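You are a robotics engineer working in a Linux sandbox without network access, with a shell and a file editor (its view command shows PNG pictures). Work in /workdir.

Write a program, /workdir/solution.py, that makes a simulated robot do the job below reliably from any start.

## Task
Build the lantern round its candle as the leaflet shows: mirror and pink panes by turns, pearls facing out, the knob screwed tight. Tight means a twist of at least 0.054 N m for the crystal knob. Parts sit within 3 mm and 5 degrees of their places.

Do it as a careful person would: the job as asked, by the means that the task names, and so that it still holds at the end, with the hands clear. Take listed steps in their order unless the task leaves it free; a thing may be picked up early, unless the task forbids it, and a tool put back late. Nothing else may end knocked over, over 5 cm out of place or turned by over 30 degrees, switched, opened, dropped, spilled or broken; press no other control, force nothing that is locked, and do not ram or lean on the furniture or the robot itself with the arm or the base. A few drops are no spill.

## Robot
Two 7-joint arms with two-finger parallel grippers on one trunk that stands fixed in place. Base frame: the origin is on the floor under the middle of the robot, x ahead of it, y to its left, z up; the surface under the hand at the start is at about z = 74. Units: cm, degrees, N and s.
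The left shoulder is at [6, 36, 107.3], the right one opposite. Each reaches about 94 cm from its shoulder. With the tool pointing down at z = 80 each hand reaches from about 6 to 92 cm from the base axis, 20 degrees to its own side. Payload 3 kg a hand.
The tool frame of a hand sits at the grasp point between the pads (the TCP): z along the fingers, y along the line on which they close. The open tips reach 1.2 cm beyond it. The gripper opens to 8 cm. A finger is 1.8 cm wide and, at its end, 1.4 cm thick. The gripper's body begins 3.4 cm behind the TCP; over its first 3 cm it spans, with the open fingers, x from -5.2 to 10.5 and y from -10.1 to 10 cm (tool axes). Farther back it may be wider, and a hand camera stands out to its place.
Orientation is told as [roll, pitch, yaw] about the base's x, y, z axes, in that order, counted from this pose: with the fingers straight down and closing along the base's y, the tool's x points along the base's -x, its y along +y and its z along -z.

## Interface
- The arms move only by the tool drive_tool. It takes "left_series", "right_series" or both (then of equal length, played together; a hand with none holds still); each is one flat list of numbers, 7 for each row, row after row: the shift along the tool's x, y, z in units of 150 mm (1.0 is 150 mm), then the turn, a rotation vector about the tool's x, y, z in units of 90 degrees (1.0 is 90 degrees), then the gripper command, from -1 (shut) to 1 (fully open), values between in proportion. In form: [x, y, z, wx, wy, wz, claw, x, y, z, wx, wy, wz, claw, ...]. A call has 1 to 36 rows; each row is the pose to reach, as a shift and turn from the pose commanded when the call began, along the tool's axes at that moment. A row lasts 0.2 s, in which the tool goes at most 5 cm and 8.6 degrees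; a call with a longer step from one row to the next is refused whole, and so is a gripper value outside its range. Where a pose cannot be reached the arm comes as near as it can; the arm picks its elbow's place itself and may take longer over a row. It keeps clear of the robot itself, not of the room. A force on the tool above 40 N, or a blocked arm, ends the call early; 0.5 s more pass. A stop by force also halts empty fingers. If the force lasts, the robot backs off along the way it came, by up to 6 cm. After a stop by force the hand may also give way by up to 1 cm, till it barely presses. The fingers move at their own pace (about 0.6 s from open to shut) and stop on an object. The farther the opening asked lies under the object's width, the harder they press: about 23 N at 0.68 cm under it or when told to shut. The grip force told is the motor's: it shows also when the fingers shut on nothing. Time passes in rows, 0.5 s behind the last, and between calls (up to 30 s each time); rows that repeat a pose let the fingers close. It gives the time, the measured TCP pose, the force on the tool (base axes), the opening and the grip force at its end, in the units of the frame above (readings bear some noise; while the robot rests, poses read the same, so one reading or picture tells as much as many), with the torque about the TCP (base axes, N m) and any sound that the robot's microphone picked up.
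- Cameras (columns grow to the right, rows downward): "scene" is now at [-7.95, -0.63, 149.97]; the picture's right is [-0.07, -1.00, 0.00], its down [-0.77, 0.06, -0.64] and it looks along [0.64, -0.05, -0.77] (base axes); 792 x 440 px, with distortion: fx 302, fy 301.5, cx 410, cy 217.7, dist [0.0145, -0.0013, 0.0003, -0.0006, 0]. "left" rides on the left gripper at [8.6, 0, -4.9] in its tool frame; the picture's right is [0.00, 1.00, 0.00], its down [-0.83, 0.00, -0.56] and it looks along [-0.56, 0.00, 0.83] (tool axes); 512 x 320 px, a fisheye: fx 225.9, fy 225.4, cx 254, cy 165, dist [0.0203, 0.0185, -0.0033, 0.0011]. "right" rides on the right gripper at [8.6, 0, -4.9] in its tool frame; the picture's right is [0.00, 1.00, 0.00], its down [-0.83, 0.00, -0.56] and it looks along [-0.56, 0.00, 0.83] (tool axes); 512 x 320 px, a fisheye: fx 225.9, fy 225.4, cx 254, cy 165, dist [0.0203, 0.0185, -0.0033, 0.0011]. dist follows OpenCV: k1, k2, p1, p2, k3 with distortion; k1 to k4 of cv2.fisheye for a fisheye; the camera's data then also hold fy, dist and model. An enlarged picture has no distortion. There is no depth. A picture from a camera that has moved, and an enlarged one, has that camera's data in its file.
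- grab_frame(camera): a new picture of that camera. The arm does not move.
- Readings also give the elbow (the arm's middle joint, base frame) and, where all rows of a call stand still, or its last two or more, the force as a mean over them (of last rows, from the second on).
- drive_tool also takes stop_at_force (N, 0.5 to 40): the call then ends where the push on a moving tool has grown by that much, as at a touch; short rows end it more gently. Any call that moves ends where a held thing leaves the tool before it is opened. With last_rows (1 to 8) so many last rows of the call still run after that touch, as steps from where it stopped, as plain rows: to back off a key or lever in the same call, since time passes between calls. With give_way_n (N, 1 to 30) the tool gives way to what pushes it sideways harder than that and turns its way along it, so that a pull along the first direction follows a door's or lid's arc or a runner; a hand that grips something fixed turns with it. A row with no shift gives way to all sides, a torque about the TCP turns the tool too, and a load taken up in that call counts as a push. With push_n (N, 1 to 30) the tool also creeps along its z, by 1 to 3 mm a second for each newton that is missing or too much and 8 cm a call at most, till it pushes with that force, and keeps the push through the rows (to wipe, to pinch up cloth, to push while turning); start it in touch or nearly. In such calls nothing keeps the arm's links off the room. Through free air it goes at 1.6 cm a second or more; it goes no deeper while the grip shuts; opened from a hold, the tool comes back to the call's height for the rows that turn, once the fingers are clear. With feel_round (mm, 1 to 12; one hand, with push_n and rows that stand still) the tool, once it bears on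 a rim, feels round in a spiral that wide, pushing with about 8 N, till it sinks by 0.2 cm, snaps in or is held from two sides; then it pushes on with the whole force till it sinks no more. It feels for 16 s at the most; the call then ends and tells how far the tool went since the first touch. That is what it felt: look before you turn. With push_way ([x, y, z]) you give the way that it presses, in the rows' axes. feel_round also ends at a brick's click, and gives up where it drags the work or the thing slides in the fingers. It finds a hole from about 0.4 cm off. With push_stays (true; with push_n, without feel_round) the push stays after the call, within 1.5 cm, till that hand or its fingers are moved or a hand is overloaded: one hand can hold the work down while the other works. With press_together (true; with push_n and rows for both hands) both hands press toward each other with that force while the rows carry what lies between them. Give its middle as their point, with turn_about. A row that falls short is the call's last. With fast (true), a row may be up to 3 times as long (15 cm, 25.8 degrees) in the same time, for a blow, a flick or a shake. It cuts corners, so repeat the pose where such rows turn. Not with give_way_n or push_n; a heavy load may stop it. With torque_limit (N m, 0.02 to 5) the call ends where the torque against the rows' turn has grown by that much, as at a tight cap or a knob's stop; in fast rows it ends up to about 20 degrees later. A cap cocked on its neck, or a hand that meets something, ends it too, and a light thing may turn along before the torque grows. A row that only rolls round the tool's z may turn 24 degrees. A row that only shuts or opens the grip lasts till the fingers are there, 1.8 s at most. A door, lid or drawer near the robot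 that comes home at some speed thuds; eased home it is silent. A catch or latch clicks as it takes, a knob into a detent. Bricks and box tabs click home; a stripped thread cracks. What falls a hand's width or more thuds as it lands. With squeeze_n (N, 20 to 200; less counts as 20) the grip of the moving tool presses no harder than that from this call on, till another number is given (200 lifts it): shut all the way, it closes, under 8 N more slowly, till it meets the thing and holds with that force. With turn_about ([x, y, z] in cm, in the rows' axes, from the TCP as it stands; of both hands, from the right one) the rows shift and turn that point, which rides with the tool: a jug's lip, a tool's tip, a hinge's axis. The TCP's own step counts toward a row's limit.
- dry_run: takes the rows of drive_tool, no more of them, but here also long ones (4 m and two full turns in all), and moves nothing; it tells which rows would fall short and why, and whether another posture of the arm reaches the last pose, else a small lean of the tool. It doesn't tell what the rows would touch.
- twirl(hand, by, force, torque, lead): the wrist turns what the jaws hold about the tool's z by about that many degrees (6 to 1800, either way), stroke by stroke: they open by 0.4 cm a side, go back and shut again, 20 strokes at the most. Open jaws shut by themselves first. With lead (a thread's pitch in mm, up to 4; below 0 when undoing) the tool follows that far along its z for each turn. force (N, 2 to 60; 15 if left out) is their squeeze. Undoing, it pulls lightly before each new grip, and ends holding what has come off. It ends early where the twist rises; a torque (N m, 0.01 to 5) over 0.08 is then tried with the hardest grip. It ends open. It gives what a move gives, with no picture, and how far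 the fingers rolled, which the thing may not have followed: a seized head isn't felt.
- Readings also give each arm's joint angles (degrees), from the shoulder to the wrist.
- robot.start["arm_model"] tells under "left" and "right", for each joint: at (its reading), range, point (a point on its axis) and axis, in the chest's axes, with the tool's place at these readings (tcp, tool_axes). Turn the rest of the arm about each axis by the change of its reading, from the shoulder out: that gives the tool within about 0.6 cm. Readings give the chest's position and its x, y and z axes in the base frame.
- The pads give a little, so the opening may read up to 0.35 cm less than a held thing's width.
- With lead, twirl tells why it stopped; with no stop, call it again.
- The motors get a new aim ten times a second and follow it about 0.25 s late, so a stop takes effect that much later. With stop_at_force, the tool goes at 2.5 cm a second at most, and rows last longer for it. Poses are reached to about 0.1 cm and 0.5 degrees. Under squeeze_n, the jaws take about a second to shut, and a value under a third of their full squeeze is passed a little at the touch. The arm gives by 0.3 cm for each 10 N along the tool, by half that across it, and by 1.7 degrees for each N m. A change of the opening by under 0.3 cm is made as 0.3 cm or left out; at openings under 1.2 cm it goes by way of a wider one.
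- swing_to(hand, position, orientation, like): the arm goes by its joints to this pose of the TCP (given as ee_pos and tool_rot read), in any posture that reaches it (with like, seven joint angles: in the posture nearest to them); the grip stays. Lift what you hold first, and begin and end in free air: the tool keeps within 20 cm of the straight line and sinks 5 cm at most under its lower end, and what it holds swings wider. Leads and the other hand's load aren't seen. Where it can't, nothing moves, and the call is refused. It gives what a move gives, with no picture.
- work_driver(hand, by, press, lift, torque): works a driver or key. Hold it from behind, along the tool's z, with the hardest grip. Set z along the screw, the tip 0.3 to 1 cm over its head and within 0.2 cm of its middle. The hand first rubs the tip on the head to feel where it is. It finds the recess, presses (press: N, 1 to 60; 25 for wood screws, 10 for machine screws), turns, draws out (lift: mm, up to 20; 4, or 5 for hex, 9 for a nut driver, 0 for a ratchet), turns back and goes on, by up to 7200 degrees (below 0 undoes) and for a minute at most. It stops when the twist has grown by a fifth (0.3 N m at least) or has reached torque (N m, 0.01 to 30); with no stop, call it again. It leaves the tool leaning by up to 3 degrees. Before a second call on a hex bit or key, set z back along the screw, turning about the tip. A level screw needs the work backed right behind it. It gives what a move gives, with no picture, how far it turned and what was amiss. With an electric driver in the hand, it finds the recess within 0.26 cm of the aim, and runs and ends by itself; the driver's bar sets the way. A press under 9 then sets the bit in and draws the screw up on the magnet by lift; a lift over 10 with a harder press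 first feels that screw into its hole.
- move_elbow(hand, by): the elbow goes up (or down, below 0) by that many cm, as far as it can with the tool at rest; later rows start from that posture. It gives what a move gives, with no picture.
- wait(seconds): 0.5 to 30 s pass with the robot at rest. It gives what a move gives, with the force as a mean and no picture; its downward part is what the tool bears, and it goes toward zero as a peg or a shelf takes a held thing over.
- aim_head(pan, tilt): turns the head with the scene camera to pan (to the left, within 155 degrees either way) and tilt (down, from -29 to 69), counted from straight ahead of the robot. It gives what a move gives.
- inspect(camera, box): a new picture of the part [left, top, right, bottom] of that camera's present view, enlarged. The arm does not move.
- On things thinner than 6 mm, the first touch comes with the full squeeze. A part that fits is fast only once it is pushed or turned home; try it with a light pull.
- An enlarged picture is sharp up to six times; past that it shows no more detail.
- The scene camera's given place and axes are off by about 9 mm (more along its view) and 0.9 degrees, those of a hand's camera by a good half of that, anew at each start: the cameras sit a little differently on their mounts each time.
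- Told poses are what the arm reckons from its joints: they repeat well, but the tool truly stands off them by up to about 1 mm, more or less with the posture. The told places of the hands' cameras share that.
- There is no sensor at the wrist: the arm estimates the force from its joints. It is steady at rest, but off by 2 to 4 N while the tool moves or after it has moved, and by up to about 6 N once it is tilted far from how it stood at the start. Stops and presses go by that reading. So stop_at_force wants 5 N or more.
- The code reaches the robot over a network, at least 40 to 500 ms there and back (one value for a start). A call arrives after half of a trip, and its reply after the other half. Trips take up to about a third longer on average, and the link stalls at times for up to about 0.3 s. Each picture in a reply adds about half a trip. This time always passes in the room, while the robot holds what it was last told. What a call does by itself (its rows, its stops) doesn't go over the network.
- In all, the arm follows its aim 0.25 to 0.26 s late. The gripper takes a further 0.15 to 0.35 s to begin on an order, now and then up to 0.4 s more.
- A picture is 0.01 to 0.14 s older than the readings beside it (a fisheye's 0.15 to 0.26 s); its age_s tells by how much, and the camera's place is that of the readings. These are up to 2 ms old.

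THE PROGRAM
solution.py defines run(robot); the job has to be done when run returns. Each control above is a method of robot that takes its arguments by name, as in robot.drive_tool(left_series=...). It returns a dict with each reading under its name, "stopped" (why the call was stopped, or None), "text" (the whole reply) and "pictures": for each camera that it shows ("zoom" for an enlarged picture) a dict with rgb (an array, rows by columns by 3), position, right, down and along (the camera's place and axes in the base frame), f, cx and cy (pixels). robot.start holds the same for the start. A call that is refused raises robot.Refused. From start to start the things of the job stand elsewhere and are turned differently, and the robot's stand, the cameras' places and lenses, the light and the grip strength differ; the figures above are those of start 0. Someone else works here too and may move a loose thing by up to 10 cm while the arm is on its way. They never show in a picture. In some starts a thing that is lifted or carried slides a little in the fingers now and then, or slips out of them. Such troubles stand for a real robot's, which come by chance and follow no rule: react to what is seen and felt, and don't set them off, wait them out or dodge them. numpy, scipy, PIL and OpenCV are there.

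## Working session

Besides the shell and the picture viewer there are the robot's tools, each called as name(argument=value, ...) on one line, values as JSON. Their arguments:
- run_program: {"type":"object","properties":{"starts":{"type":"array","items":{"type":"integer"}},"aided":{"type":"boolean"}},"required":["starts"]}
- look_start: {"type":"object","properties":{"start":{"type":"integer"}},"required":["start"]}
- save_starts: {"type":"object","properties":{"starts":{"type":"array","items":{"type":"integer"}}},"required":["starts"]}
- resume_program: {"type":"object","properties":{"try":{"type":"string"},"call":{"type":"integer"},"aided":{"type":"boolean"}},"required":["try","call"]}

Start 0 reads:
time_s: 0.0
left_ee_pos: [49.91, 18.64, 104.92]
left_tool_rot: [0.0, 0.0, 0.0]
left_contact_force: [0.0, 0.0, 0.0]
left_moment: [0.0, 0.0, 0.0]
left_opening: 8.0
left_finger_force: 0.1
left_joint angles: [14.8, -11.5, 6.6, 134.9, 1.6, 56.6, 20.4]
left_elbow: [7.4, 34.59, 139.88]
right_ee_pos: [63.66, -25.54, 106.82]
right_tool_rot: [0.0, 0.0, -0.1]
right_contact_force: [0.0, 0.0, 0.0]
right_moment: [0.0, 0.0, 0.0]
right_opening: 8.0
right_finger_force: 0.0
right_joint angles: [5.9, 6.7, 4.6, 110.5, -0.6, 62.8, 10.8]
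right_elbow: [17.68, -34.11, 137.7]
chest position: [0.0, 0.0, 107.29]
chest axes: [[1.0, 0.0, 0.0], [0.0, 1.0, 0.0], [0.0, 0.0, 1.0]]
head pan, tilt: [-4.2, 50.4]
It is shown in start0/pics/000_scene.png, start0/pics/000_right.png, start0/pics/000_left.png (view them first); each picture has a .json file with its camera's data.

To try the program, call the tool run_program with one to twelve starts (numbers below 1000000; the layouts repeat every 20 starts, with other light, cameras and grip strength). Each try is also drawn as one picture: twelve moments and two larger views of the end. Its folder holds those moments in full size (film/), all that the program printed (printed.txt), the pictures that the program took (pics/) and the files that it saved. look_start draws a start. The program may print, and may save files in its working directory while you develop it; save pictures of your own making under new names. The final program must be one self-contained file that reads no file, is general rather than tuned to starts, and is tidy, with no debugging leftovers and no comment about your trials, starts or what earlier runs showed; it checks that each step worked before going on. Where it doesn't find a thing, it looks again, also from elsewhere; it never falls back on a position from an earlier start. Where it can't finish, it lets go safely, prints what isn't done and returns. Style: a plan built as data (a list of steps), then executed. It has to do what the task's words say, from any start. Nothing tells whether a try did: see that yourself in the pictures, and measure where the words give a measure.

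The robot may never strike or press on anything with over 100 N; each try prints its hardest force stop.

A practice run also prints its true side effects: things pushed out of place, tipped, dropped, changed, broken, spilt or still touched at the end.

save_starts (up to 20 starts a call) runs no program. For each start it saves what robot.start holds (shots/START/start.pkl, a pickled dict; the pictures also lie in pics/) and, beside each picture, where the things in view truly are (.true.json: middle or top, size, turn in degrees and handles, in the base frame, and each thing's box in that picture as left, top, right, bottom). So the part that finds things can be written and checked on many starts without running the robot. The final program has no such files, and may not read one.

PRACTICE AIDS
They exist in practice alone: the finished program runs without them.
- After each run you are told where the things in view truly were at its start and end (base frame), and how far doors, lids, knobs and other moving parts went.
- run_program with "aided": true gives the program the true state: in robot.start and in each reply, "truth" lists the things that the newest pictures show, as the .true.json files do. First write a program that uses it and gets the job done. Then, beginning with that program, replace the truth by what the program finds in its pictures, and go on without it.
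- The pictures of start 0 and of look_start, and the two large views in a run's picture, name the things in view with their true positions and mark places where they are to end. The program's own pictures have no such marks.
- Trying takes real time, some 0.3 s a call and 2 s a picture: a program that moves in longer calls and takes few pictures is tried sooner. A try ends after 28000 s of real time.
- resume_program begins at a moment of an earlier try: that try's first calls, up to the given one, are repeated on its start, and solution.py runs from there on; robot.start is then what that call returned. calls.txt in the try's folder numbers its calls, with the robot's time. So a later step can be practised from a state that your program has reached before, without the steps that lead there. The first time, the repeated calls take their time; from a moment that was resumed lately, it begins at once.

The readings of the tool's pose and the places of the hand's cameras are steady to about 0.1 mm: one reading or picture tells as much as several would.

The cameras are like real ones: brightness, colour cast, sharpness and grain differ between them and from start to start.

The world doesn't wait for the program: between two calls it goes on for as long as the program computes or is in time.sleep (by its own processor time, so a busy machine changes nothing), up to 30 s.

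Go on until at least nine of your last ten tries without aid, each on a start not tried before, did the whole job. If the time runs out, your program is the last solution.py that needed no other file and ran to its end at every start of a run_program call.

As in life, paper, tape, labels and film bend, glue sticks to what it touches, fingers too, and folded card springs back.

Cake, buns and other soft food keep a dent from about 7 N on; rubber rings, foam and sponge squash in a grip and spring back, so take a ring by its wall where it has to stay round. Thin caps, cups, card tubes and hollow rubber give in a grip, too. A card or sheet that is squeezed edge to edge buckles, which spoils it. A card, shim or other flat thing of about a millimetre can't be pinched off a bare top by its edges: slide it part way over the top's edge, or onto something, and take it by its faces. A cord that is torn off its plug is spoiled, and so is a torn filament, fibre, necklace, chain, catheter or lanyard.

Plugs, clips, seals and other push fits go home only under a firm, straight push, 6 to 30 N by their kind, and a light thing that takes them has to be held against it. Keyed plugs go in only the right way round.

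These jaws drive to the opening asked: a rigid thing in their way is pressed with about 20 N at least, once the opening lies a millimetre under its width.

```bash
cd /workdir && ls -laR . | head -50 && cat start0/pics/*.json | head -150; nproc; python3 -V; pip list 2>/dev/null
```

```text
.:
total 16
drwxr-xr-x  4 agent agent 4096 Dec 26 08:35 .
drwxr-xr-x 22 root  root  4096 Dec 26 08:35 ..
drwxr-xr-x  2 agent agent 4096 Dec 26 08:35 pics
drwxr-xr-x  3 agent agent 4096 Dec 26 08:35 start0

./pics:
total 8
drwxr-xr-x 2 agent agent 4096 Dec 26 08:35 .
drwxr-xr-x 4 agent agent 4096 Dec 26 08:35 ..

./start0:
total 12
drwxr-xr-x 3 agent agent 4096 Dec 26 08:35 .
drwxr-xr-x 4 agent agent 4096 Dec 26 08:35 ..
drwxr-xr-x 2 agent agent 4096 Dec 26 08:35 pics

./start0/pics:
total 924
drwxr-xr-x 2 agent agent   4096 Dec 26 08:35 .
drwxr-xr-x 3 agent agent   4096 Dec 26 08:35 ..
-rw-r--r-- 1 agent agent    265 Jan  1  1970 000_left.json
-rw-r--r-- 1 agent agent 261587 Jan  1  1970 000_left.png
-rw-r--r-- 1 agent agent    272 Jan  1  1970 000_right.json
-rw-r--r-- 1 agent agent 234148 Jan  1  1970 000_right.png
-rw-r--r-- 1 agent agent    276 Jan  1  1970 000_scene.json
-rw-r--r-- 1 agent agent 425108 Jan  1  1970 000_scene.png
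{"position": [41.35, 18.55, 109.82], "right": [0.0007, 1.0, 0.0], "down": [0.827, -0.0007, 0.5622], "along": [0.5622, -0.0004, -0.827], "f": 225.9, "cx": 254.0, "cy": 165.0, "fy": 225.4, "dist": [0.0203, 0.0185, -0.0033, 0.0011], "model": "fisheye", "age_s": 0.173}{"position": [55.18, -25.46, 111.82], "right": [0.0021, 1.0, -0.0009], "down": [0.8272, -0.0013, 0.5619], "along": [0.5619, -0.0018, -0.8272], "f": 225.9, "cx": 254.0, "cy": 165.0, "fy": 225.4, "dist": [0.0203, 0.0185, -0.0033, 0.0011], "model": "fisheye", "age_s": 0.236}{"position": [-7.95, -0.63, 149.97], "right": [-0.0741, -0.9973, 0.0], "down": [-0.7685, 0.0571, -0.6372], "along": [0.6355, -0.0472, -0.7707], "f": 302.0, "cx": 410.0, "cy": 217.7, "fy": 301.5, "dist": [0.0145, -0.0013, 0.0003, -0.0006, 0], "model": "radial", "age_s": 0.039}2
Python 3.13.15
```

View /workdir/start0/pics/000_scene.png

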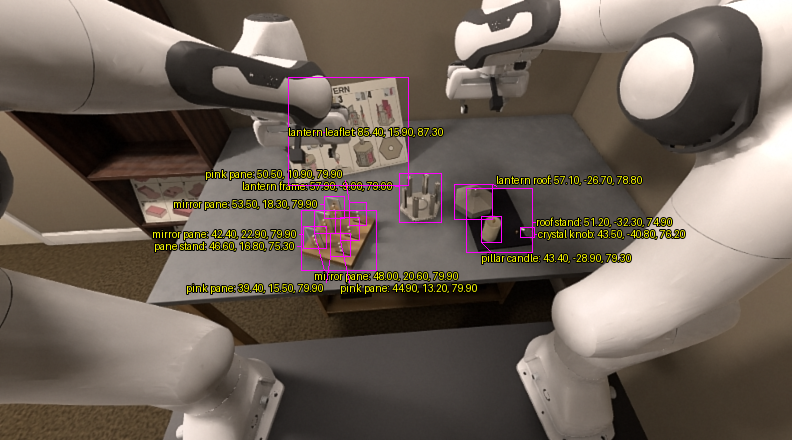

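View /workdir/start0/pics/000_right.png

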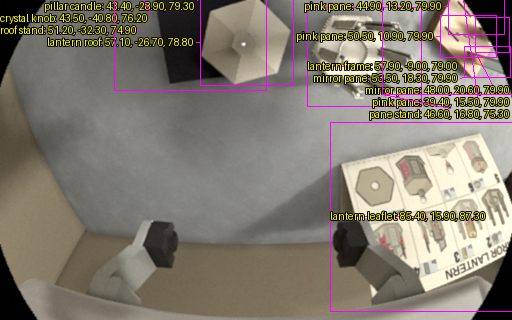

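View /workdir/start0/pics/000_left.png

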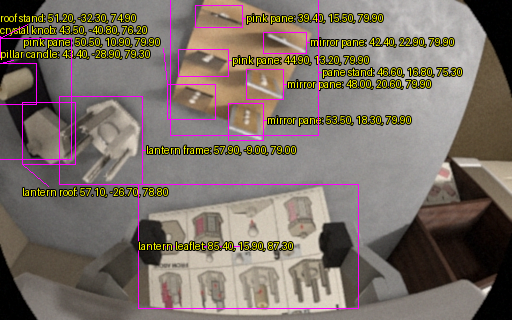

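save_starts(starts=[0,1,2,3,4,5,6,7,8,9,10,11,12,13,14,15,16,17,18,19])

```text
shots/0: start.pkl, pics/000_scene.true.json, pics/000_right.true.json, pics/000_left.true.json
shots/1: start.pkl, pics/000_scene.true.json, pics/000_right.true.json, pics/000_left.true.json
shots/2: start.pkl, pics/000_scene.true.json, pics/000_right.true.json, pics/000_left.true.json
shots/3: start.pkl, pics/000_scene.true.json, pics/000_right.true.json, pics/000_left.true.json
shots/4: start.pkl, pics/000_scene.true.json, pics/000_right.true.json, pics/000_left.true.json
shots/5: start.pkl, pics/000_scene.true.json, pics/000_right.true.json, pics/000_left.true.json
shots/6: start.pkl, pics/000_scene.true.json, pics/000_right.true.json, pics/000_left.true.json
shots/7: start.pkl, pics/000_scene.true.json, pics/000_right.true.json, pics/000_left.true.json
shots/8: start.pkl, pics/000_scene.true.json, pics/000_right.true.json, pics/000_left.true.json
shots/9: start.pkl, pics/000_scene.true.json, pics/000_right.true.json, pics/000_left.true.json
shots/10: start.pkl, pics/000_scene.true.json, pics/000_right.true.json, pics/000_left.true.json
shots/11: start.pkl, pics/000_scene.true.json, pics/000_right.true.json, pics/000_left.true.json
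shots/12: start.pkl, pics/000_scene.true.json, pics/000_right.true.json, pics/000_left.true.json
shots/13: start.pkl, pics/000_scene.true.json, pics/000_right.true.json, pics/000_left.true.json
shots/14: start.pkl, pics/000_scene.true.json, pics/000_right.true.json, pics/000_left.true.json
shots/15: start.pkl, pics/000_scene.true.json, pics/000_right.true.json, pics/000_left.true.json
shots/16: start.pkl, pics/000_scene.true.json, pics/000_right.true.json, pics/000_left.true.json
shots/17: start.pkl, pics/000_scene.true.json, pics/000_right.true.json, pics/000_left.true.json
shots/18: start.pkl, pics/000_scene.true.json, pics/000_right.true.json, pics/000_left.true.json
shots/19: start.pkl, pics/000_scene.true.json, pics/000_right.true.json, pics/000_left.true.json
```

look_start(start=1)

```text
time_s: 0.0
left_ee_pos: [61.81, 30.46, 103.06]
left_tool_rot: [0.0, 0.0, 0.0]
left_contact_force: [0.0, 0.0, 0.0]
left_moment: [0.0, 0.0, 0.0]
left_opening: 8.0
left_finger_force: 0.1
left_joint angles: [5.7, 4.6, -0.1, 119.1, 0.0, 56.3, 5.7]
left_elbow: [16.69, 34.91, 138.1]
right_ee_pos: [51.02, -16.7, 108.36]
right_tool_rot: [0.0, -0.1, 0.1]
right_contact_force: [0.0, 0.0, 0.0]
right_moment: [0.0, 0.0, 0.0]
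right_opening: 8.0
right_finger_force: 0.1
right_joint angles: [17.7, -10.5, 5.3, 128.6, 1.1, 61.8, 22.3]
right_elbow: [7.98, -34.59, 139.89]
chest position: [-0.01, 0.02, 107.31]
chest axes: [[1.0, 0.0, 0.0], [0.0, 1.0, 0.0], [0.0, 0.0, 1.0]]
head pan, tilt: [-2.2, 47.2]
pictures: runs/002_start1/pics/000_scene.png, runs/002_start1/pics/000_right.png, runs/002_start1/pics/000_left.png
```

```bash
cd /workdir && cat shots/0/pics/000_scene.true.json; echo; python3 -c "
import pickle
d=pickle.load(open('shots/0/start.pkl','rb'))
for k,v in d.items():
    if k=='pictures':
        for kk,vv in v.items(): print(kk,{a:(b if a!='rgb' else b.shape) for a,b in vv.items()})
    else: print(k,v)
"; python3 -c "import cv2,scipy,numpy;print(cv2.__version__,scipy.__version__,numpy.__version__)"; python3 -c "import matplotlib" ; ls shots/0 shots/0/pics
```

```text
{"time_s": 0.0, "things": [{"name": "lantern frame", "centre": [57.9, -9.0, 79.0], "size": [13.9, 12.0, 10.0], "yaw": -22.0, "tilt": 0, "foot_top_z": [74.0, 84.0], "box": [399, 173, 441, 222]}, {"name": "pillar candle", "centre": [43.4, -28.9, 79.3], "size": [4.5, 4.5, 8.7], "yaw": -86.0, "tilt": 0, "foot_top_z": [75.0, 83.7], "box": [481, 216, 501, 242]}, {"name": "mirror pane", "centre": [53.5, 18.3, 79.9], "size": [4.6, 0.7, 10.6], "yaw": -112.0, "tilt": 0, "foot_top_z": [74.6, 85.2], "box": [324, 196, 344, 218]}, {"name": "pink pane", "centre": [50.5, 10.9, 79.9], "size": [4.6, 0.7, 10.6], "yaw": -112.0, "tilt": 0, "foot_top_z": [74.6, 85.2], "box": [349, 202, 366, 225]}, {"name": "mirror pane", "centre": [48.0, 20.6, 79.9], "size": [4.6, 0.7, 10.6], "yaw": -112.0, "tilt": 0, "foot_top_z": [74.6, 85.2], "box": [314, 210, 335, 233]}, {"name": "pink pane", "centre": [44.9, 13.2, 79.9], "size": [4.6, 0.7, 10.6], "yaw": -112.0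, "tilt": 0, "foot_top_z": [74.6, 85.2], "box": [340, 217, 359, 240]}, {"name": "mirror pane", "centre": [42.4, 22.9, 79.9], "size": [4.6, 0.7, 10.6], "yaw": -112.0, "tilt": 0, "foot_top_z": [74.6, 85.2], "box": [303, 226, 326, 248]}, {"name": "pink pane", "centre": [39.4, 15.5, 79.9], "size": [4.6, 0.7, 10.6], "yaw": -112.0, "tilt": 0, "foot_top_z": [74.6, 85.2], "box": [330, 233, 350, 256]}, {"name": "lantern roof", "centre": [57.1, -26.7, 78.8], "size": [13.6, 11.8, 7.7], "yaw": -14.0, "tilt": 0, "foot_top_z": [75.0, 82.7], "box": [454, 184, 492, 219]}, {"name": "crystal knob", "centre": [43.5, -40.8, 76.2], "size": [2.7, 2.8, 3.7], "yaw": 44.0, "tilt": 80, "foot_top_z": [74.6, 77.9], "box": [520, 227, 534, 237]}, {"name": "pane stand", "centre": [46.6, 16.8, 75.3], "size": [16.0, 18.0, 2.6], "yaw": -112.0, "tilt": 0, "foot_top_z": [74.0, 76.6], "box": [301, 210, 376, 270]}, {"name": "roof stand", "centre": [51.2, -32.3, 74.9], "size": [17.0, 24.0, 1.8], "yaw": -86.0, "tilt": 0, "foot_top_z": [74.0, 75.8], "box": [466, 188, 532, 252]}, {"name": "lantern leaflet", "centre": [85.4, 15.9, 87.3], "size": [42.0, 19.3, 26.5], "yaw": -77.0, "tilt": 0, "foot_top_z": [74.0, 100.5], "box": [288, 77, 408, 185]}]}
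stopped None
text time_s: 0.0
left_ee_pos: [49.91, 18.64, 104.92]
left_tool_rot: [0.0, 0.0, 0.0]
left_contact_force: [0.0, 0.0, 0.0]
left_moment: [0.0, 0.0, 0.0]
left_opening: 8.0
left_finger_force: 0.1
left_joint angles: [14.8, -11.5, 6.6, 134.9, 1.6, 56.6, 20.4]
left_elbow: [7.4, 34.59, 139.88]
right_ee_pos: [63.66, -25.54, 106.82]
right_tool_rot: [0.0, 0.0, -0.1]
right_contact_force: [0.0, 0.0, 0.0]
right_moment: [0.0, 0.0, 0.0]
right_opening: 8.0
right_finger_force: 0.0
right_joint angles: [5.9, 6.7, 4.6, 110.5, -0.6, 62.8, 10.8]
right_elbow: [17.68, -34.11, 137.7]
chest position: [0.0, 0.0, 107.29]
chest axes: [[1.0, 0.0, 0.0], [0.0, 1.0, 0.0], [0.0, 0.0, 1.0]]
head pan, tilt: [-4.2, 50.4]
time_s 0.0
left_ee_pos [49.91, 18.64, 104.92]
left_tool_rot [0.0, 0.0, 0.0]
left_contact_force [0.0, 0.0, 0.0]
left_moment [0.0, 0.0, 0.0]
left_opening 8.0
left_finger_force 0.1
left_joint angles [14.8, -11.5, 6.6, 134.9, 1.6, 56.6, 20.4]
left_elbow [7.4, 34.59, 139.88]
right_ee_pos [63.66, -25.54, 106.82]
right_tool_rot [0.0, 0.0, -0.1]
right_contact_force [0.0, 0.0, 0.0]
right_moment [0.0, 0.0, 0.0]
right_opening 8.0
right_finger_force 0.0
right_joint angles [5.9, 6.7, 4.6, 110.5, -0.6, 62.8, 10.8]
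right_elbow [17.68, -34.11, 137.7]
chest position [0.0, 0.0, 107.29]
chest axes [[1.0, 0.0, 0.0], [0.0, 1.0, 0.0], [0.0, 0.0, 1.0]]
head pan, tilt [-4.2, 50.4]
scene {'position': array([ -7.95,  -0.63, 149.97]), 'right': array([-0.0741, -0.9973,  0.    ]), 'down': array([-0.7685,  0.0571, -0.6372]), 'along': array([ 0.6355, -0.0472, -0.7707]), 'f': 302.0, 'cx': 410.0, 'cy': 217.7, 'fy': 301.5, 'dist': array([ 0.0145, -0.0013,  0.0003, -0.0006,  0.    ]), 'model': 'radial', 'age_s': 0.039, 'rgb': (440, 792, 3)}
right {'position': array([ 55.18, -25.46, 111.82]), 'right': array([ 2.1e-03,  1.0e+00, -9.0e-04]), 'down': array([ 0.8272, -0.0013,  0.5619]), 'along': array([ 0.5619, -0.0018, -0.8272]), 'f': 225.9, 'cx': 254.0, 'cy': 165.0, 'fy': 225.4, 'dist': array([ 0.0203,  0.0185, -0.0033,  0.0011]), 'model': 'fisheye', 'age_s': 0.236, 'rgb': (320, 512, 3)}
left {'position': array([ 41.35,  18.55, 109.82]), 'right': array([7.e-04, 1.e+00, 0.e+00]), 'down': array([ 8.270e-01, -7.000e-04,  5.622e-01]), 'along': array([ 5.622e-01, -4.000e-04, -8.270e-01]), 'f': 225.9, 'cx': 254.0, 'cy': 165.0, 'fy': 225.4, 'dist': array([ 0.0203,  0.0185, -0.0033,  0.0011]), 'model': 'fisheye', 'age_s': 0.173, 'rgb': (320, 512, 3)}
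arm_model {'left': {'at': [14.76, -11.48, 6.61, 134.85, 1.56, 56.56, 20.36], 'range': [[-164.0, 164.0], [-99.0, 99.0], [-164.0, 164.0], [6.0, 174.0], [-164.0, 164.0], [-33.0, 179.0], [-209.0, 119.0]], 'point': [[6.0, 36.0, 0.0], [6.0, 36.0, 0.0], [-0.08, 37.6, 30.97], [7.44, 34.64, 32.6], [41.66, 21.69, 18.32], [41.66, 21.69, 18.32], [49.91, 18.63, 7.62]], 'axis': [[0.0, 0.0, -1.0], [0.2548, 0.967, 0.0], [0.1925, -0.0507, -0.98], [0.3621, 0.9318, 0.0229], [-0.7823, 0.2905, 0.551], [0.3482, 0.9374, 0.0002], [-0.0002, -0.0002, 1.0]], 'slides': [False, False, False, False, False, False, False], 'tcp': [49.92, 18.63, -2.38], 'tool_axes': [[-1.0, 0.0004, -0.0002], [0.0004, 1.0, 0.0002], [0.0002, 0.0002, -1.0]]}, 'right': {'at': [5.87, 6.74, 4.61, 110.47, -0.64, 62.84, 10.85], 'range': [[-164.0, 164.0], [-99.0, 99.0], [-164.0, 164.0], [6.0, 174.0], [-164.0, 164.0], [-33.0, 179.0], [-209.0, 119.0]], 'point': [[6.0, -36.0, 0.0], [6.0, -36.0, 0.0], [9.69, -35.62, 31.38], [17.74, -34.13, 30.42], [55.02, -27.15, 20.21], [55.02, -27.15, 20.21], [63.67, -25.52, 9.51]], 'axis': [[0.0, 0.0, 1.0], [-0.1023, 0.9948, 0.0], [0.1167, 0.012, 0.9931], [-0.1813, 0.9834, 0.0094], [0.874, 0.1655, -0.4569], [-0.1863, 0.9825, -0.0005], [-0.0004, -0.0006, -1.0]], 'slides': [False, False, False, False, False, False, False], 'tcp': [63.66, -25.53, -0.49], 'tool_axes': [[-1.0, 0.0019, 0.0004], [0.0019, 1.0, -0.0006], [-0.0004, -0.0006, -1.0]]}}
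4.12.0 1.16.1 2.3.5
shots/0:
pics
start.pkl

shots/0/pics:
000_left.json
000_left.png
000_left.true.json
000_right.json
000_right.png
000_right.true.json
000_scene.json
000_scene.png
000_scene.true.jsonTraceback (most recent call last):
  File "<string>", line 1, in <module>
    import matplotlib
ModuleNotFoundError: No module named 'matplotlib'
```

View /workdir/runs/002_start1/pics/000_scene.png

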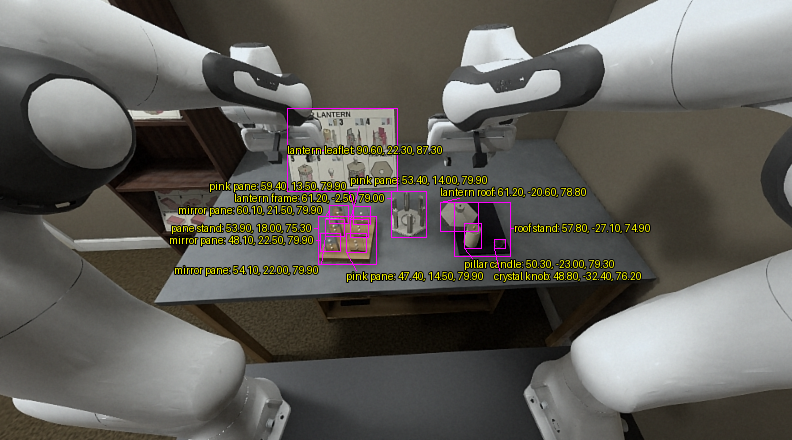

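```bash
cd /workdir && python3 -c "
import json,pickle
for s in range(20):
    t=json.load(open(f'shots/{s}/pics/000_scene.true.json'))['things']
    d=pickle.load(open(f'shots/{s}/start.pkl','rb'))
    print('---',s,d['left_ee_pos'],d['right_ee_pos'],d['head pan, tilt'])
    for o in t:
        print('  ',o['name'],o['centre'],o['size'],o['yaw'],o['tilt'],o['foot_top_z'])
" > layouts.txt; head -120 layouts.txt; grep -E 'frame|stand|leaflet|knob' layouts.txt | sort -s -k1,2
```

```text
--- 0 [49.91, 18.64, 104.92] [63.66, -25.54, 106.82] [-4.2, 50.4]
   lantern frame [57.9, -9.0, 79.0] [13.9, 12.0, 10.0] -22.0 0 [74.0, 84.0]
   pillar candle [43.4, -28.9, 79.3] [4.5, 4.5, 8.7] -86.0 0 [75.0, 83.7]
   mirror pane [53.5, 18.3, 79.9] [4.6, 0.7, 10.6] -112.0 0 [74.6, 85.2]
   pink pane [50.5, 10.9, 79.9] [4.6, 0.7, 10.6] -112.0 0 [74.6, 85.2]
   mirror pane [48.0, 20.6, 79.9] [4.6, 0.7, 10.6] -112.0 0 [74.6, 85.2]
   pink pane [44.9, 13.2, 79.9] [4.6, 0.7, 10.6] -112.0 0 [74.6, 85.2]
   mirror pane [42.4, 22.9, 79.9] [4.6, 0.7, 10.6] -112.0 0 [74.6, 85.2]
   pink pane [39.4, 15.5, 79.9] [4.6, 0.7, 10.6] -112.0 0 [74.6, 85.2]
   lantern roof [57.1, -26.7, 78.8] [13.6, 11.8, 7.7] -14.0 0 [75.0, 82.7]
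   crystal knob [43.5, -40.8, 76.2] [2.7, 2.8, 3.7] 44.0 80 [74.6, 77.9]
   pane stand [46.6, 16.8, 75.3] [16.0, 18.0, 2.6] -112.0 0 [74.0, 76.6]
   roof stand [51.2, -32.3, 74.9] [17.0, 24.0, 1.8] -86.0 0 [74.0, 75.8]
   lantern leaflet [85.4, 15.9, 87.3] [42.0, 19.3, 26.5] -77.0 0 [74.0, 100.5]
--- 1 [61.81, 30.46, 103.06] [51.02, -16.7, 108.36] [-2.2, 47.2]
   lantern frame [61.2, -2.5, 79.0] [13.9, 12.0, 10.0] 3.0 0 [74.0, 84.0]
   pillar candle [50.3, -23.0, 79.3] [4.5, 4.5, 8.7] -91.0 0 [75.0, 83.7]
   mirror pane [60.1, 21.5, 79.9] [4.6, 0.7, 10.6] -95.0 0 [74.6, 85.2]
   pink pane [59.4, 13.5, 79.9] [4.6, 0.7, 10.6] -95.0 0 [74.6, 85.2]
   mirror pane [54.1, 22.0, 79.9] [4.6, 0.7, 10.6] -95.0 0 [74.6, 85.2]
   pink pane [53.4, 14.0, 79.9] [4.6, 0.7, 10.6] -95.0 0 [74.6, 85.2]
   mirror pane [48.1, 22.5, 79.9] [4.6, 0.7, 10.6] -95.0 0 [74.6, 85.2]
   pink pane [47.4, 14.5, 79.9] [4.6, 0.7, 10.6] -95.0 0 [74.6, 85.2]
   lantern roof [61.2, -20.6, 78.8] [13.6, 11.8, 7.7] -96.0 0 [75.0, 82.7]
   crystal knob [48.8, -32.4, 76.2] [2.7, 2.8, 3.7] -64.0 80 [74.6, 77.9]
   pane stand [53.9, 18.0, 75.3] [16.0, 18.0, 2.6] -95.0 0 [74.0, 76.6]
   lantern leaflet [90.6, 22.3, 87.3] [42.0, 19.3, 26.5] -90.0 0 [74.0, 100.5]
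   roof stand [57.8, -27.1, 74.9] [17.0, 24.0, 1.8] -91.0 0 [74.0, 75.8]
--- 2 [48.31, 21.37, 107.9] [62.33, -23.05, 107.88] [-9.7, 50.8]
   lantern frame [48.9, -9.6, 79.0] [13.9, 12.0, 10.0] 160.0 0 [74.0, 84.0]
   pillar candle [43.1, -39.5, 79.3] [4.5, 4.5, 8.7] -74.0 0 [75.0, 83.7]
   mirror pane [51.8, 15.6, 79.9] [4.6, 0.7, 10.6] -92.0 0 [74.6, 85.2]
   pink pane [51.5, 7.6, 79.9] [4.6, 0.7, 10.6] -92.0 0 [74.6, 85.2]
   mirror pane [45.8, 15.9, 79.9] [4.6, 0.7, 10.6] -92.0 0 [74.6, 85.2]
   pink pane [45.5, 7.9, 79.9] [4.6, 0.7, 10.6] -92.0 0 [74.6, 85.2]
   mirror pane [39.8, 16.1, 79.9] [4.6, 0.7, 10.6] -92.0 0 [74.6, 85.2]
   pink pane [39.6, 8.1, 79.9] [4.6, 0.7, 10.6] -92.0 0 [74.6, 85.2]
   lantern roof [56.9, -35.9, 78.8] [13.6, 11.8, 7.7] 2.0 0 [75.0, 82.7]
   crystal knob [46.8, -44.5, 76.2] [2.7, 2.8, 3.7] -163.0 80 [74.6, 77.9]
   pane stand [45.9, 11.9, 75.3] [16.0, 18.0, 2.6] -92.0 0 [74.0, 76.6]
   roof stand [51.4, -41.3, 74.9] [17.0, 24.0, 1.8] -74.0 0 [74.0, 75.8]
   lantern leaflet [84.7, 12.5, 87.3] [42.0, 19.3, 26.5] -100.0 0 [74.0, 100.5]
--- 3 [50.28, 33.22, 101.65] [48.2, -5.23, 101.52] [6.4, 49.2]
   lantern frame [59.0, 2.7, 79.0] [13.9, 12.0, 10.0] -115.0 0 [74.0, 84.0]
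   pillar candle [52.8, -19.4, 79.3] [4.5, 4.5, 8.7] -7.0 0 [75.0, 83.7]
   mirror pane [62.9, 32.6, 79.9] [4.6, 0.7, 10.6] -78.0 0 [74.6, 85.2]
   pink pane [64.5, 24.7, 79.9] [4.6, 0.7, 10.6] -78.0 0 [74.6, 85.2]
   mirror pane [57.0, 31.3, 79.9] [4.6, 0.7, 10.6] -78.0 0 [74.6, 85.2]
   pink pane [58.7, 23.5, 79.9] [4.6, 0.7, 10.6] -78.0 0 [74.6, 85.2]
   mirror pane [51.1, 30.1, 79.9] [4.6, 0.7, 10.6] -78.0 0 [74.6, 85.2]
   pink pane [52.8, 22.2, 79.9] [4.6, 0.7, 10.6] -78.0 0 [74.6, 85.2]
   lantern roof [65.3, -18.7, 78.8] [13.6, 11.8, 7.7] -29.0 0 [75.0, 82.7]
   crystal knob [48.7, -28.1, 76.2] [2.7, 2.8, 3.7] -45.0 80 [74.6, 77.9]
   pane stand [58.0, 27.4, 75.3] [16.0, 18.0, 2.6] -78.0 0 [74.0, 76.6]
   roof stand [57.8, -22.6, 74.9] [17.0, 24.0, 1.8] -92.0 0 [74.0, 75.8]
   lantern leaflet [90.4, 33.5, 87.3] [42.0, 19.3, 26.5] -82.0 0 [74.0, 100.5]
--- 4 [52.68, 33.03, 105.35] [56.73, -17.65, 104.68] [-6.5, 49.7]
   lantern frame [48.7, 1.1, 79.0] [13.9, 12.0, 10.0] 96.0 0 [74.0, 84.0]
   pillar candle [44.3, -23.8, 79.3] [4.5, 4.5, 8.7] 17.0 0 [75.0, 83.7]
   mirror pane [52.9, 26.9, 79.9] [4.6, 0.7, 10.6] -72.0 0 [74.6, 85.2]
   pink pane [55.3, 19.2, 79.9] [4.6, 0.7, 10.6] -72.0 0 [74.6, 85.2]
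   mirror pane [47.2, 25.1, 79.9] [4.6, 0.7, 10.6] -72.0 0 [74.6, 85.2]
   pink pane [49.6, 17.4, 79.9] [4.6, 0.7, 10.6] -72.0 0 [74.6, 85.2]
   mirror pane [41.5, 23.2, 79.9] [4.6, 0.7, 10.6] -72.0 0 [74.6, 85.2]
   pink pane [43.9, 15.6, 79.9] [4.6, 0.7, 10.6] -72.0 0 [74.6, 85.2]
   lantern roof [58.3, -17.4, 78.5] [13.6, 11.8, 7.7] 35.0 7 [73.6, 83.4]
   crystal knob [41.6, -33.7, 76.2] [2.7, 2.8, 3.7] -33.0 80 [74.6, 77.9]
   roof stand [49.5, -27.0, 74.9] [17.0, 24.0, 1.8] -90.0 0 [74.0, 75.8]
   pane stand [48.6, 21.3, 75.3] [16.0, 18.0, 2.6] -72.0 0 [74.0, 76.6]
   lantern leaflet [78.6, 30.7, 87.3] [42.0, 19.3, 26.5] -88.0 0 [74.0, 100.5]
--- 5 [61.74, 30.62, 104.33] [50.08, -11.66, 108.71] [1.2, 48.1]
   lantern frame [58.9, -2.7, 79.0] [13.9, 12.0, 10.0] 177.0 0 [74.0, 84.0]
   pillar candle [52.6, -21.2, 79.3] [4.5, 4.5, 8.7] -117.0 0 [75.0, 83.7]
   mirror pane [60.3, 28.4, 79.9] [4.6, 0.7, 10.6] -63.0 0 [74.6, 85.2]
   pink pane [63.9, 21.3, 79.9] [4.6, 0.7, 10.6] -63.0 0 [74.6, 85.2]
   mirror pane [54.9, 25.7, 79.9] [4.6, 0.7, 10.6] -63.0 0 [74.6, 85.2]
   pink pane [58.6, 18.6, 79.9] [4.6, 0.7, 10.6] -63.0 0 [74.6, 85.2]
   mirror pane [49.6, 23.0, 79.9] [4.6, 0.7, 10.6] -63.0 0 [74.6, 85.2]
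   pink pane [53.2, 15.8, 79.9] [4.6, 0.7, 10.6] -63.0 0 [74.6, 85.2]
   lantern roof [68.0, -23.9, 78.7] [13.6, 11.8, 7.7] 3.0 8 [73.6, 83.8]
   crystal knob [50.6, -31.9, 76.8] [2.7, 2.8, 3.7] -98.0 0 [75.0, 78.7]
   pane stand [56.9, 22.2, 75.3] [16.0, 18.0, 2.6] -63.0 0 [74.0, 76.6]
   lantern leaflet [94.0, 25.6, 87.3] [42.0, 19.3, 26.5] -94.0 0 [74.0, 100.5]
   roof stand [58.7, -28.0, 74.9] [17.0, 24.0, 1.8] -98.0 0 [74.0, 75.8]
--- 6 [53.72, 41.3, 106.76] [59.2, -11.13, 102.48] [10.8, 47.5]
   lantern frame [67.7, 7.7, 79.0] [13.9, 12.0, 10.0] -136.0 0 [74.0, 84.0]
   pillar candle [52.7, -12.1, 79.3] [4.5, 4.5, 8.7] -92.0 0 [75.0, 83.7]
   mirror pane [63.2, 38.3, 79.9] [4.6, 0.7, 10.6] -91.0 0 [74.6, 85.2]
   pink pane [63.0, 30.3, 79.9] [4.6, 0.7, 10.6] -91.0 0 [74.6, 85.2]
   mirror pane [57.2, 38.4, 79.9] [4.6, 0.7, 10.6] -91.0 0 [74.6, 85.2]
   pink pane [57.0, 30.4, 79.9] [4.6, 0.7, 10.6] -91.0 0 [74.6, 85.2]
   mirror pane [51.2, 38.5, 79.9] [4.6, 0.7, 10.6] -91.0 0 [74.6, 85.2]
   pink pane [51.0, 30.5, 79.9] [4.6, 0.7, 10.6] -91.0 0 [74.6, 85.2]
   lantern roof [67.1, -13.3, 78.8] [13.6, 11.8, 7.7] 141.0 0 [75.0, 82.7]
   crystal knob [52.3, -18.5, 76.2] [2.7, 2.8, 3.7] -19.0 80 [74.6, 77.9]
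   roof stand [60.1, -16.4, 74.9] [17.0, 24.0, 1.8] -92.0 0 [74.0, 75.8]
   pane stand [57.3, 34.4, 75.3] [16.0, 18.0, 2.6] -91.0 0 [74.0, 76.6]
   lantern leaflet [91.9, 38.2, 87.3] [42.0, 19.3, 26.5] -91.0 0 [74.0, 100.5]
--- 7 [50.65, 37.34, 105.52] [48.34, -3.66, 101.57] [7.1, 53.1]
   lantern frame [51.3, 1.3, 79.0] [13.9, 12.0, 10.0] 117.0 0 [74.0, 84.0]
   pillar candle [36.5, -18.3, 79.3] [4.5, 4.5, 8.7] -89.0 0 [75.0, 83.7]
   mirror pane [48.5, 28.4, 79.9] [4.6, 0.7, 10.6] -109.0 0 [74.6, 85.2]
   pink pane [45.9, 20.9, 79.9] [4.6, 0.7, 10.6] -109.0 0 [74.6, 85.2]
   mirror pane [42.8, 30.4, 79.9] [4.6, 0.7, 10.6] -109.0 0 [74.6, 85.2]
   pink pane [40.2, 22.8, 79.9] [4.6, 0.7, 10.6] -109.0 0 [74.6, 85.2]
   mirror pane [37.1, 32.4, 79.9] [4.6, 0.7, 10.6] -109.0 0 [74.6, 85.2]
   pink pane [34.5, 24.8, 79.9] [4.6, 0.7, 10.6] -109.0 0 [74.6, 85.2]
   lantern roof [53.1, -17.0, 78.7] [13.6, 11.8, 7.7] -15.0 8 [73.7, 83.8]
   crystal knob [40.8, -24.0, 76.2] [2.7, 2.8, 3.7] 173.0 80 [74.6, 77.9]
   roof stand [44.0, -22.2, 74.9] [17.0, 24.0, 1.8] -89.0 0 [74.0, 75.8]
   pane stand [41.7, 26.6, 75.3] [16.0, 18.0, 2.6] -109.0 0 [74.0, 76.6]
   lantern leaflet [78.7, 20.9, 87.3] [42.0, 19.3, 26.5] -88.0 0 [74.0, 100.5]
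--- 8 [61.43, 22.32, 104.04] [50.9, -17.14, 102.94] [-14.0, 47.8]
   lantern frame [58.3, -8.0, 79.0] [13.9, 12.0, 10.0] 108.0 0 [74.0, 84.0]
   pillar candle [50.8, -28.7, 79.3] [4.5, 4.5, 8.7] -86.0 0 [75.0, 83.7]
   mirror pane [63.5, 15.4, 79.9] [4.6, 0.7, 10.6] -98.0 0 [74.6, 85.2]
   pink pane [62.3, 7.4, 79.9] [4.6, 0.7, 10.6] -98.0 0 [74.6, 85.2]
   mirror pane [57.5, 16.2, 79.9] [4.6, 0.7, 10.6] -98.0 0 [74.6, 85.2]
   pink pane [56.4, 8.3, 79.9] [4.6, 0.7, 10.6] -98.0 0 [74.6, 85.2]
   mirror pane [51.6, 17.0, 79.9] [4.6, 0.7, 10.6] -98.0 0 [74.6, 85.2]
   crystal knob [43.5, -40.8, 76.2] [2.7, 2.8, 3.7] 44.0 80 [74.6, 77.9]
   crystal knob [48.8, -32.4, 76.2] [2.7, 2.8, 3.7] -64.0 80 [74.6, 77.9]
   crystal knob [46.8, -44.5, 76.2] [2.7, 2.8, 3.7] -163.0 80 [74.6, 77.9]
   crystal knob [48.7, -28.1, 76.2] [2.7, 2.8, 3.7] -45.0 80 [74.6, 77.9]
   crystal knob [41.6, -33.7, 76.2] [2.7, 2.8, 3.7] -33.0 80 [74.6, 77.9]
   crystal knob [50.6, -31.9, 76.8] [2.7, 2.8, 3.7] -98.0 0 [75.0, 78.7]
   crystal knob [52.3, -18.5, 76.2] [2.7, 2.8, 3.7] -19.0 80 [74.6, 77.9]
   crystal knob [40.8, -24.0, 76.2] [2.7, 2.8, 3.7] 173.0 80 [74.6, 77.9]
   crystal knob [52.3, -39.8, 76.2] [2.7, 2.8, 3.7] 170.0 80 [74.6, 77.9]
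   crystal knob [52.9, -33.4, 76.8] [2.7, 2.8, 3.7] -81.0 0 [75.0, 78.7]
   crystal knob [47.5, -34.9, 76.2] [2.7, 2.8, 3.7] 155.0 80 [74.6, 77.9]
   crystal knob [42.0, -42.0, 76.8] [2.7, 2.8, 3.7] -90.0 0 [75.0, 78.7]
   crystal knob [46.8, -41.6, 76.2] [2.7, 2.8, 3.7] 27.0 80 [74.6, 77.9]
   crystal knob [56.5, -23.9, 76.8] [2.7, 2.8, 3.7] -117.0 0 [75.0, 78.7]
   crystal knob [58.1, -38.7, 76.8] [2.7, 2.8, 3.7] -81.0 0 [75.0, 78.7]
   crystal knob [44.3, -32.4, 76.2] [2.7, 2.8, 3.7] 73.0 80 [74.6, 77.9]
   crystal knob [56.4, -34.2, 76.8] [2.7, 2.8, 3.7] -86.0 0 [75.0, 78.7]
   crystal knob [50.8, -32.4, 76.2] [2.7, 2.8, 3.7] -177.0 80 [74.6, 77.9]
   crystal knob [53.7, -31.3, 76.2] [2.7, 2.8, 3.7] -142.0 80 [74.6, 77.9]
   crystal knob [52.7, -27.8, 76.2] [2.7, 2.8, 3.7] -88.0 80 [74.6, 77.9]
   lantern frame [57.9, -9.0, 79.0] [13.9, 12.0, 10.0] -22.0 0 [74.0, 84.0]
   lantern frame [61.2, -2.5, 79.0] [13.9, 12.0, 10.0] 3.0 0 [74.0, 84.0]
   lantern frame [48.9, -9.6, 79.0] [13.9, 12.0, 10.0] 160.0 0 [74.0, 84.0]
   lantern frame [59.0, 2.7, 79.0] [13.9, 12.0, 10.0] -115.0 0 [74.0, 84.0]
   lantern frame [48.7, 1.1, 79.0] [13.9, 12.0, 10.0] 96.0 0 [74.0, 84.0]
   lantern frame [58.9, -2.7, 79.0] [13.9, 12.0, 10.0] 177.0 0 [74.0, 84.0]
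   lantern frame [67.7, 7.7, 79.0] [13.9, 12.0, 10.0] -136.0 0 [74.0, 84.0]
   lantern frame [51.3, 1.3, 79.0] [13.9, 12.0, 10.0] 117.0 0 [74.0, 84.0]
   lantern frame [58.3, -8.0, 79.0] [13.9, 12.0, 10.0] 108.0 0 [74.0, 84.0]
   lantern frame [58.0, 1.8, 79.0] [13.9, 12.0, 10.0] -33.0 0 [74.0, 84.0]
   lantern frame [55.0, -1.5, 79.0] [13.9, 12.0, 10.0] 56.0 0 [74.0, 84.0]
   lantern frame [57.1, -14.9, 79.0] [13.9, 12.0, 10.0] -54.0 0 [74.0, 84.0]
   lantern frame [54.3, -16.0, 79.0] [13.9, 12.0, 10.0] 57.0 0 [74.0, 84.0]
   lantern frame [69.7, 4.4, 79.0] [13.9, 12.0, 10.0] 68.0 0 [74.0, 84.0]
   lantern frame [67.8, -8.9, 79.0] [13.9, 12.0, 10.0] 12.0 0 [74.0, 84.0]
   lantern frame [50.4, -3.0, 79.0] [13.9, 12.0, 10.0] -57.0 0 [74.0, 84.0]
   lantern frame [72.4, -2.7, 79.0] [13.9, 12.0, 10.0] -17.0 0 [74.0, 84.0]
   lantern frame [55.2, -3.4, 79.0] [13.9, 12.0, 10.0] -174.0 0 [74.0, 84.0]
   lantern frame [61.7, -2.4, 79.0] [13.9, 12.0, 10.0] 68.0 0 [74.0, 84.0]
   lantern frame [65.2, 7.9, 79.0] [13.9, 12.0, 10.0] -48.0 0 [74.0, 84.0]
   lantern leaflet [85.4, 15.9, 87.3] [42.0, 19.3, 26.5] -77.0 0 [74.0, 100.5]
   lantern leaflet [90.6, 22.3, 87.3] [42.0, 19.3, 26.5] -90.0 0 [74.0, 100.5]
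   lantern leaflet [84.7, 12.5, 87.3] [42.0, 19.3, 26.5] -100.0 0 [74.0, 100.5]
   lantern leaflet [90.4, 33.5, 87.3] [42.0, 19.3, 26.5] -82.0 0 [74.0, 100.5]
   lantern leaflet [78.6, 30.7, 87.3] [42.0, 19.3, 26.5] -88.0 0 [74.0, 100.5]
   lantern leaflet [94.0, 25.6, 87.3] [42.0, 19.3, 26.5] -94.0 0 [74.0, 100.5]
   lantern leaflet [91.9, 38.2, 87.3] [42.0, 19.3, 26.5] -91.0 0 [74.0, 100.5]
   lantern leaflet [78.7, 20.9, 87.3] [42.0, 19.3, 26.5] -88.0 0 [74.0, 100.5]
   lantern leaflet [89.8, 12.5, 87.3] [42.0, 19.3, 26.5] -78.0 0 [74.0, 100.5]
   lantern leaflet [85.8, 24.9, 87.3] [42.0, 19.3, 26.5] -85.0 0 [74.0, 100.5]
   lantern leaflet [82.1, 13.4, 87.3] [42.0, 19.3, 26.5] -85.0 0 [74.0, 100.5]
   lantern leaflet [78.9, 18.3, 87.3] [42.0, 19.3, 26.5] -79.0 0 [74.0, 100.5]
   lantern leaflet [80.0, 30.1, 87.3] [42.0, 19.3, 26.5] -85.0 0 [74.0, 100.5]
   pane stand [46.6, 16.8, 75.3] [16.0, 18.0, 2.6] -112.0 0 [74.0, 76.6]
   pane stand [53.9, 18.0, 75.3] [16.0, 18.0, 2.6] -95.0 0 [74.0, 76.6]
   pane stand [45.9, 11.9, 75.3] [16.0, 18.0, 2.6] -92.0 0 [74.0, 76.6]
   pane stand [58.0, 27.4, 75.3] [16.0, 18.0, 2.6] -78.0 0 [74.0, 76.6]
   pane stand [48.6, 21.3, 75.3] [16.0, 18.0, 2.6] -72.0 0 [74.0, 76.6]
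   pane stand [56.9, 22.2, 75.3] [16.0, 18.0, 2.6] -63.0 0 [74.0, 76.6]
   pane stand [57.3, 34.4, 75.3] [16.0, 18.0, 2.6] -91.0 0 [74.0, 76.6]
   pane stand [41.7, 26.6, 75.3] [16.0, 18.0, 2.6] -109.0 0 [74.0, 76.6]
   pane stand [57.1, 12.2, 75.3] [16.0, 18.0, 2.6] -98.0 0 [74.0, 76.6]
   pane stand [57.6, 24.1, 75.3] [16.0, 18.0, 2.6] -83.0 0 [74.0, 76.6]
   pane stand [56.2, 21.2, 75.3] [16.0, 18.0, 2.6] -90.0 0 [74.0, 76.6]
   pane stand [50.6, 5.0, 75.3] [16.0, 18.0, 2.6] -90.0 0 [74.0, 76.6]
   pane stand [48.3, 9.5, 75.3] [16.0, 18.0, 2.6] -90.0 0 [74.0, 76.6]
   pane stand [61.4, 25.5, 75.3] [16.0, 18.0, 2.6] -84.0 0 [74.0, 76.6]
   pane stand [63.7, 19.3, 75.3] [16.0, 18.0, 2.6] -92.0 0 [74.0, 76.6]
   pane stand [49.6, 22.9, 75.3] [16.0, 18.0, 2.6] -115.0 0 [74.0, 76.6]
   pane stand [62.3, 20.6, 75.3] [16.0, 18.0, 2.6] -95.0 0 [74.0, 76.6]
   pane stand [53.8, 19.8, 75.3] [16.0, 18.0, 2.6] -104.0 0 [74.0, 76.6]
   pane stand [57.1, 22.6, 75.3] [16.0, 18.0, 2.6] -96.0 0 [74.0, 76.6]
   pane stand [60.4, 28.6, 75.3] [16.0, 18.0, 2.6] -78.0 0 [74.0, 76.6]
   roof stand [51.2, -32.3, 74.9] [17.0, 24.0, 1.8] -86.0 0 [74.0, 75.8]
   roof stand [57.8, -27.1, 74.9] [17.0, 24.0, 1.8] -91.0 0 [74.0, 75.8]
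   roof stand [51.4, -41.3, 74.9] [17.0, 24.0, 1.8] -74.0 0 [74.0, 75.8]
   roof stand [57.8, -22.6, 74.9] [17.0, 24.0, 1.8] -92.0 0 [74.0, 75.8]
   roof stand [49.5, -27.0, 74.9] [17.0, 24.0, 1.8] -90.0 0 [74.0, 75.8]
   roof stand [58.7, -28.0, 74.9] [17.0, 24.0, 1.8] -98.0 0 [74.0, 75.8]
   roof stand [60.1, -16.4, 74.9] [17.0, 24.0, 1.8] -92.0 0 [74.0, 75.8]
   roof stand [44.0, -22.2, 74.9] [17.0, 24.0, 1.8] -89.0 0 [74.0, 75.8]
   roof stand [58.6, -32.2, 74.9] [17.0, 24.0, 1.8] -86.0 0 [74.0, 75.8]
   roof stand [59.5, -27.3, 74.9] [17.0, 24.0, 1.8] -81.0 0 [74.0, 75.8]
   roof stand [53.3, -27.6, 74.9] [17.0, 24.0, 1.8] -93.0 0 [74.0, 75.8]
   roof stand [49.5, -37.0, 74.9] [17.0, 24.0, 1.8] -90.0 0 [74.0, 75.8]
   roof stand [50.6, -37.1, 74.9] [17.0, 24.0, 1.8] -87.0 0 [74.0, 75.8]
   roof stand [65.5, -22.8, 74.9] [17.0, 24.0, 1.8] -117.0 0 [74.0, 75.8]
   roof stand [64.7, -32.6, 74.9] [17.0, 24.0, 1.8] -81.0 0 [74.0, 75.8]
   roof stand [50.8, -29.2, 74.9] [17.0, 24.0, 1.8] -99.0 0 [74.0, 75.8]
   roof stand [63.5, -28.8, 74.9] [17.0, 24.0, 1.8] -86.0 0 [74.0, 75.8]
   roof stand [55.2, -27.9, 74.9] [17.0, 24.0, 1.8] -82.0 0 [74.0, 75.8]
   roof stand [58.6, -24.8, 74.9] [17.0, 24.0, 1.8] -80.0 0 [74.0, 75.8]
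   roof stand [60.2, -24.0, 74.9] [17.0, 24.0, 1.8] -75.0 0 [74.0, 75.8]
```

```bash
cd /workdir && python3 -c "
import cv2,numpy as np
ims=[cv2.imread(f'shots/{s}/pics/000_scene.png')[60:300,220:600] for s in range(20)]
rows=[np.hstack(ims[i*4:i*4+4]) for i in range(5)]
cv2.imwrite('m_scene.png',np.vstack(rows))
"
```

```text
(no output)
```

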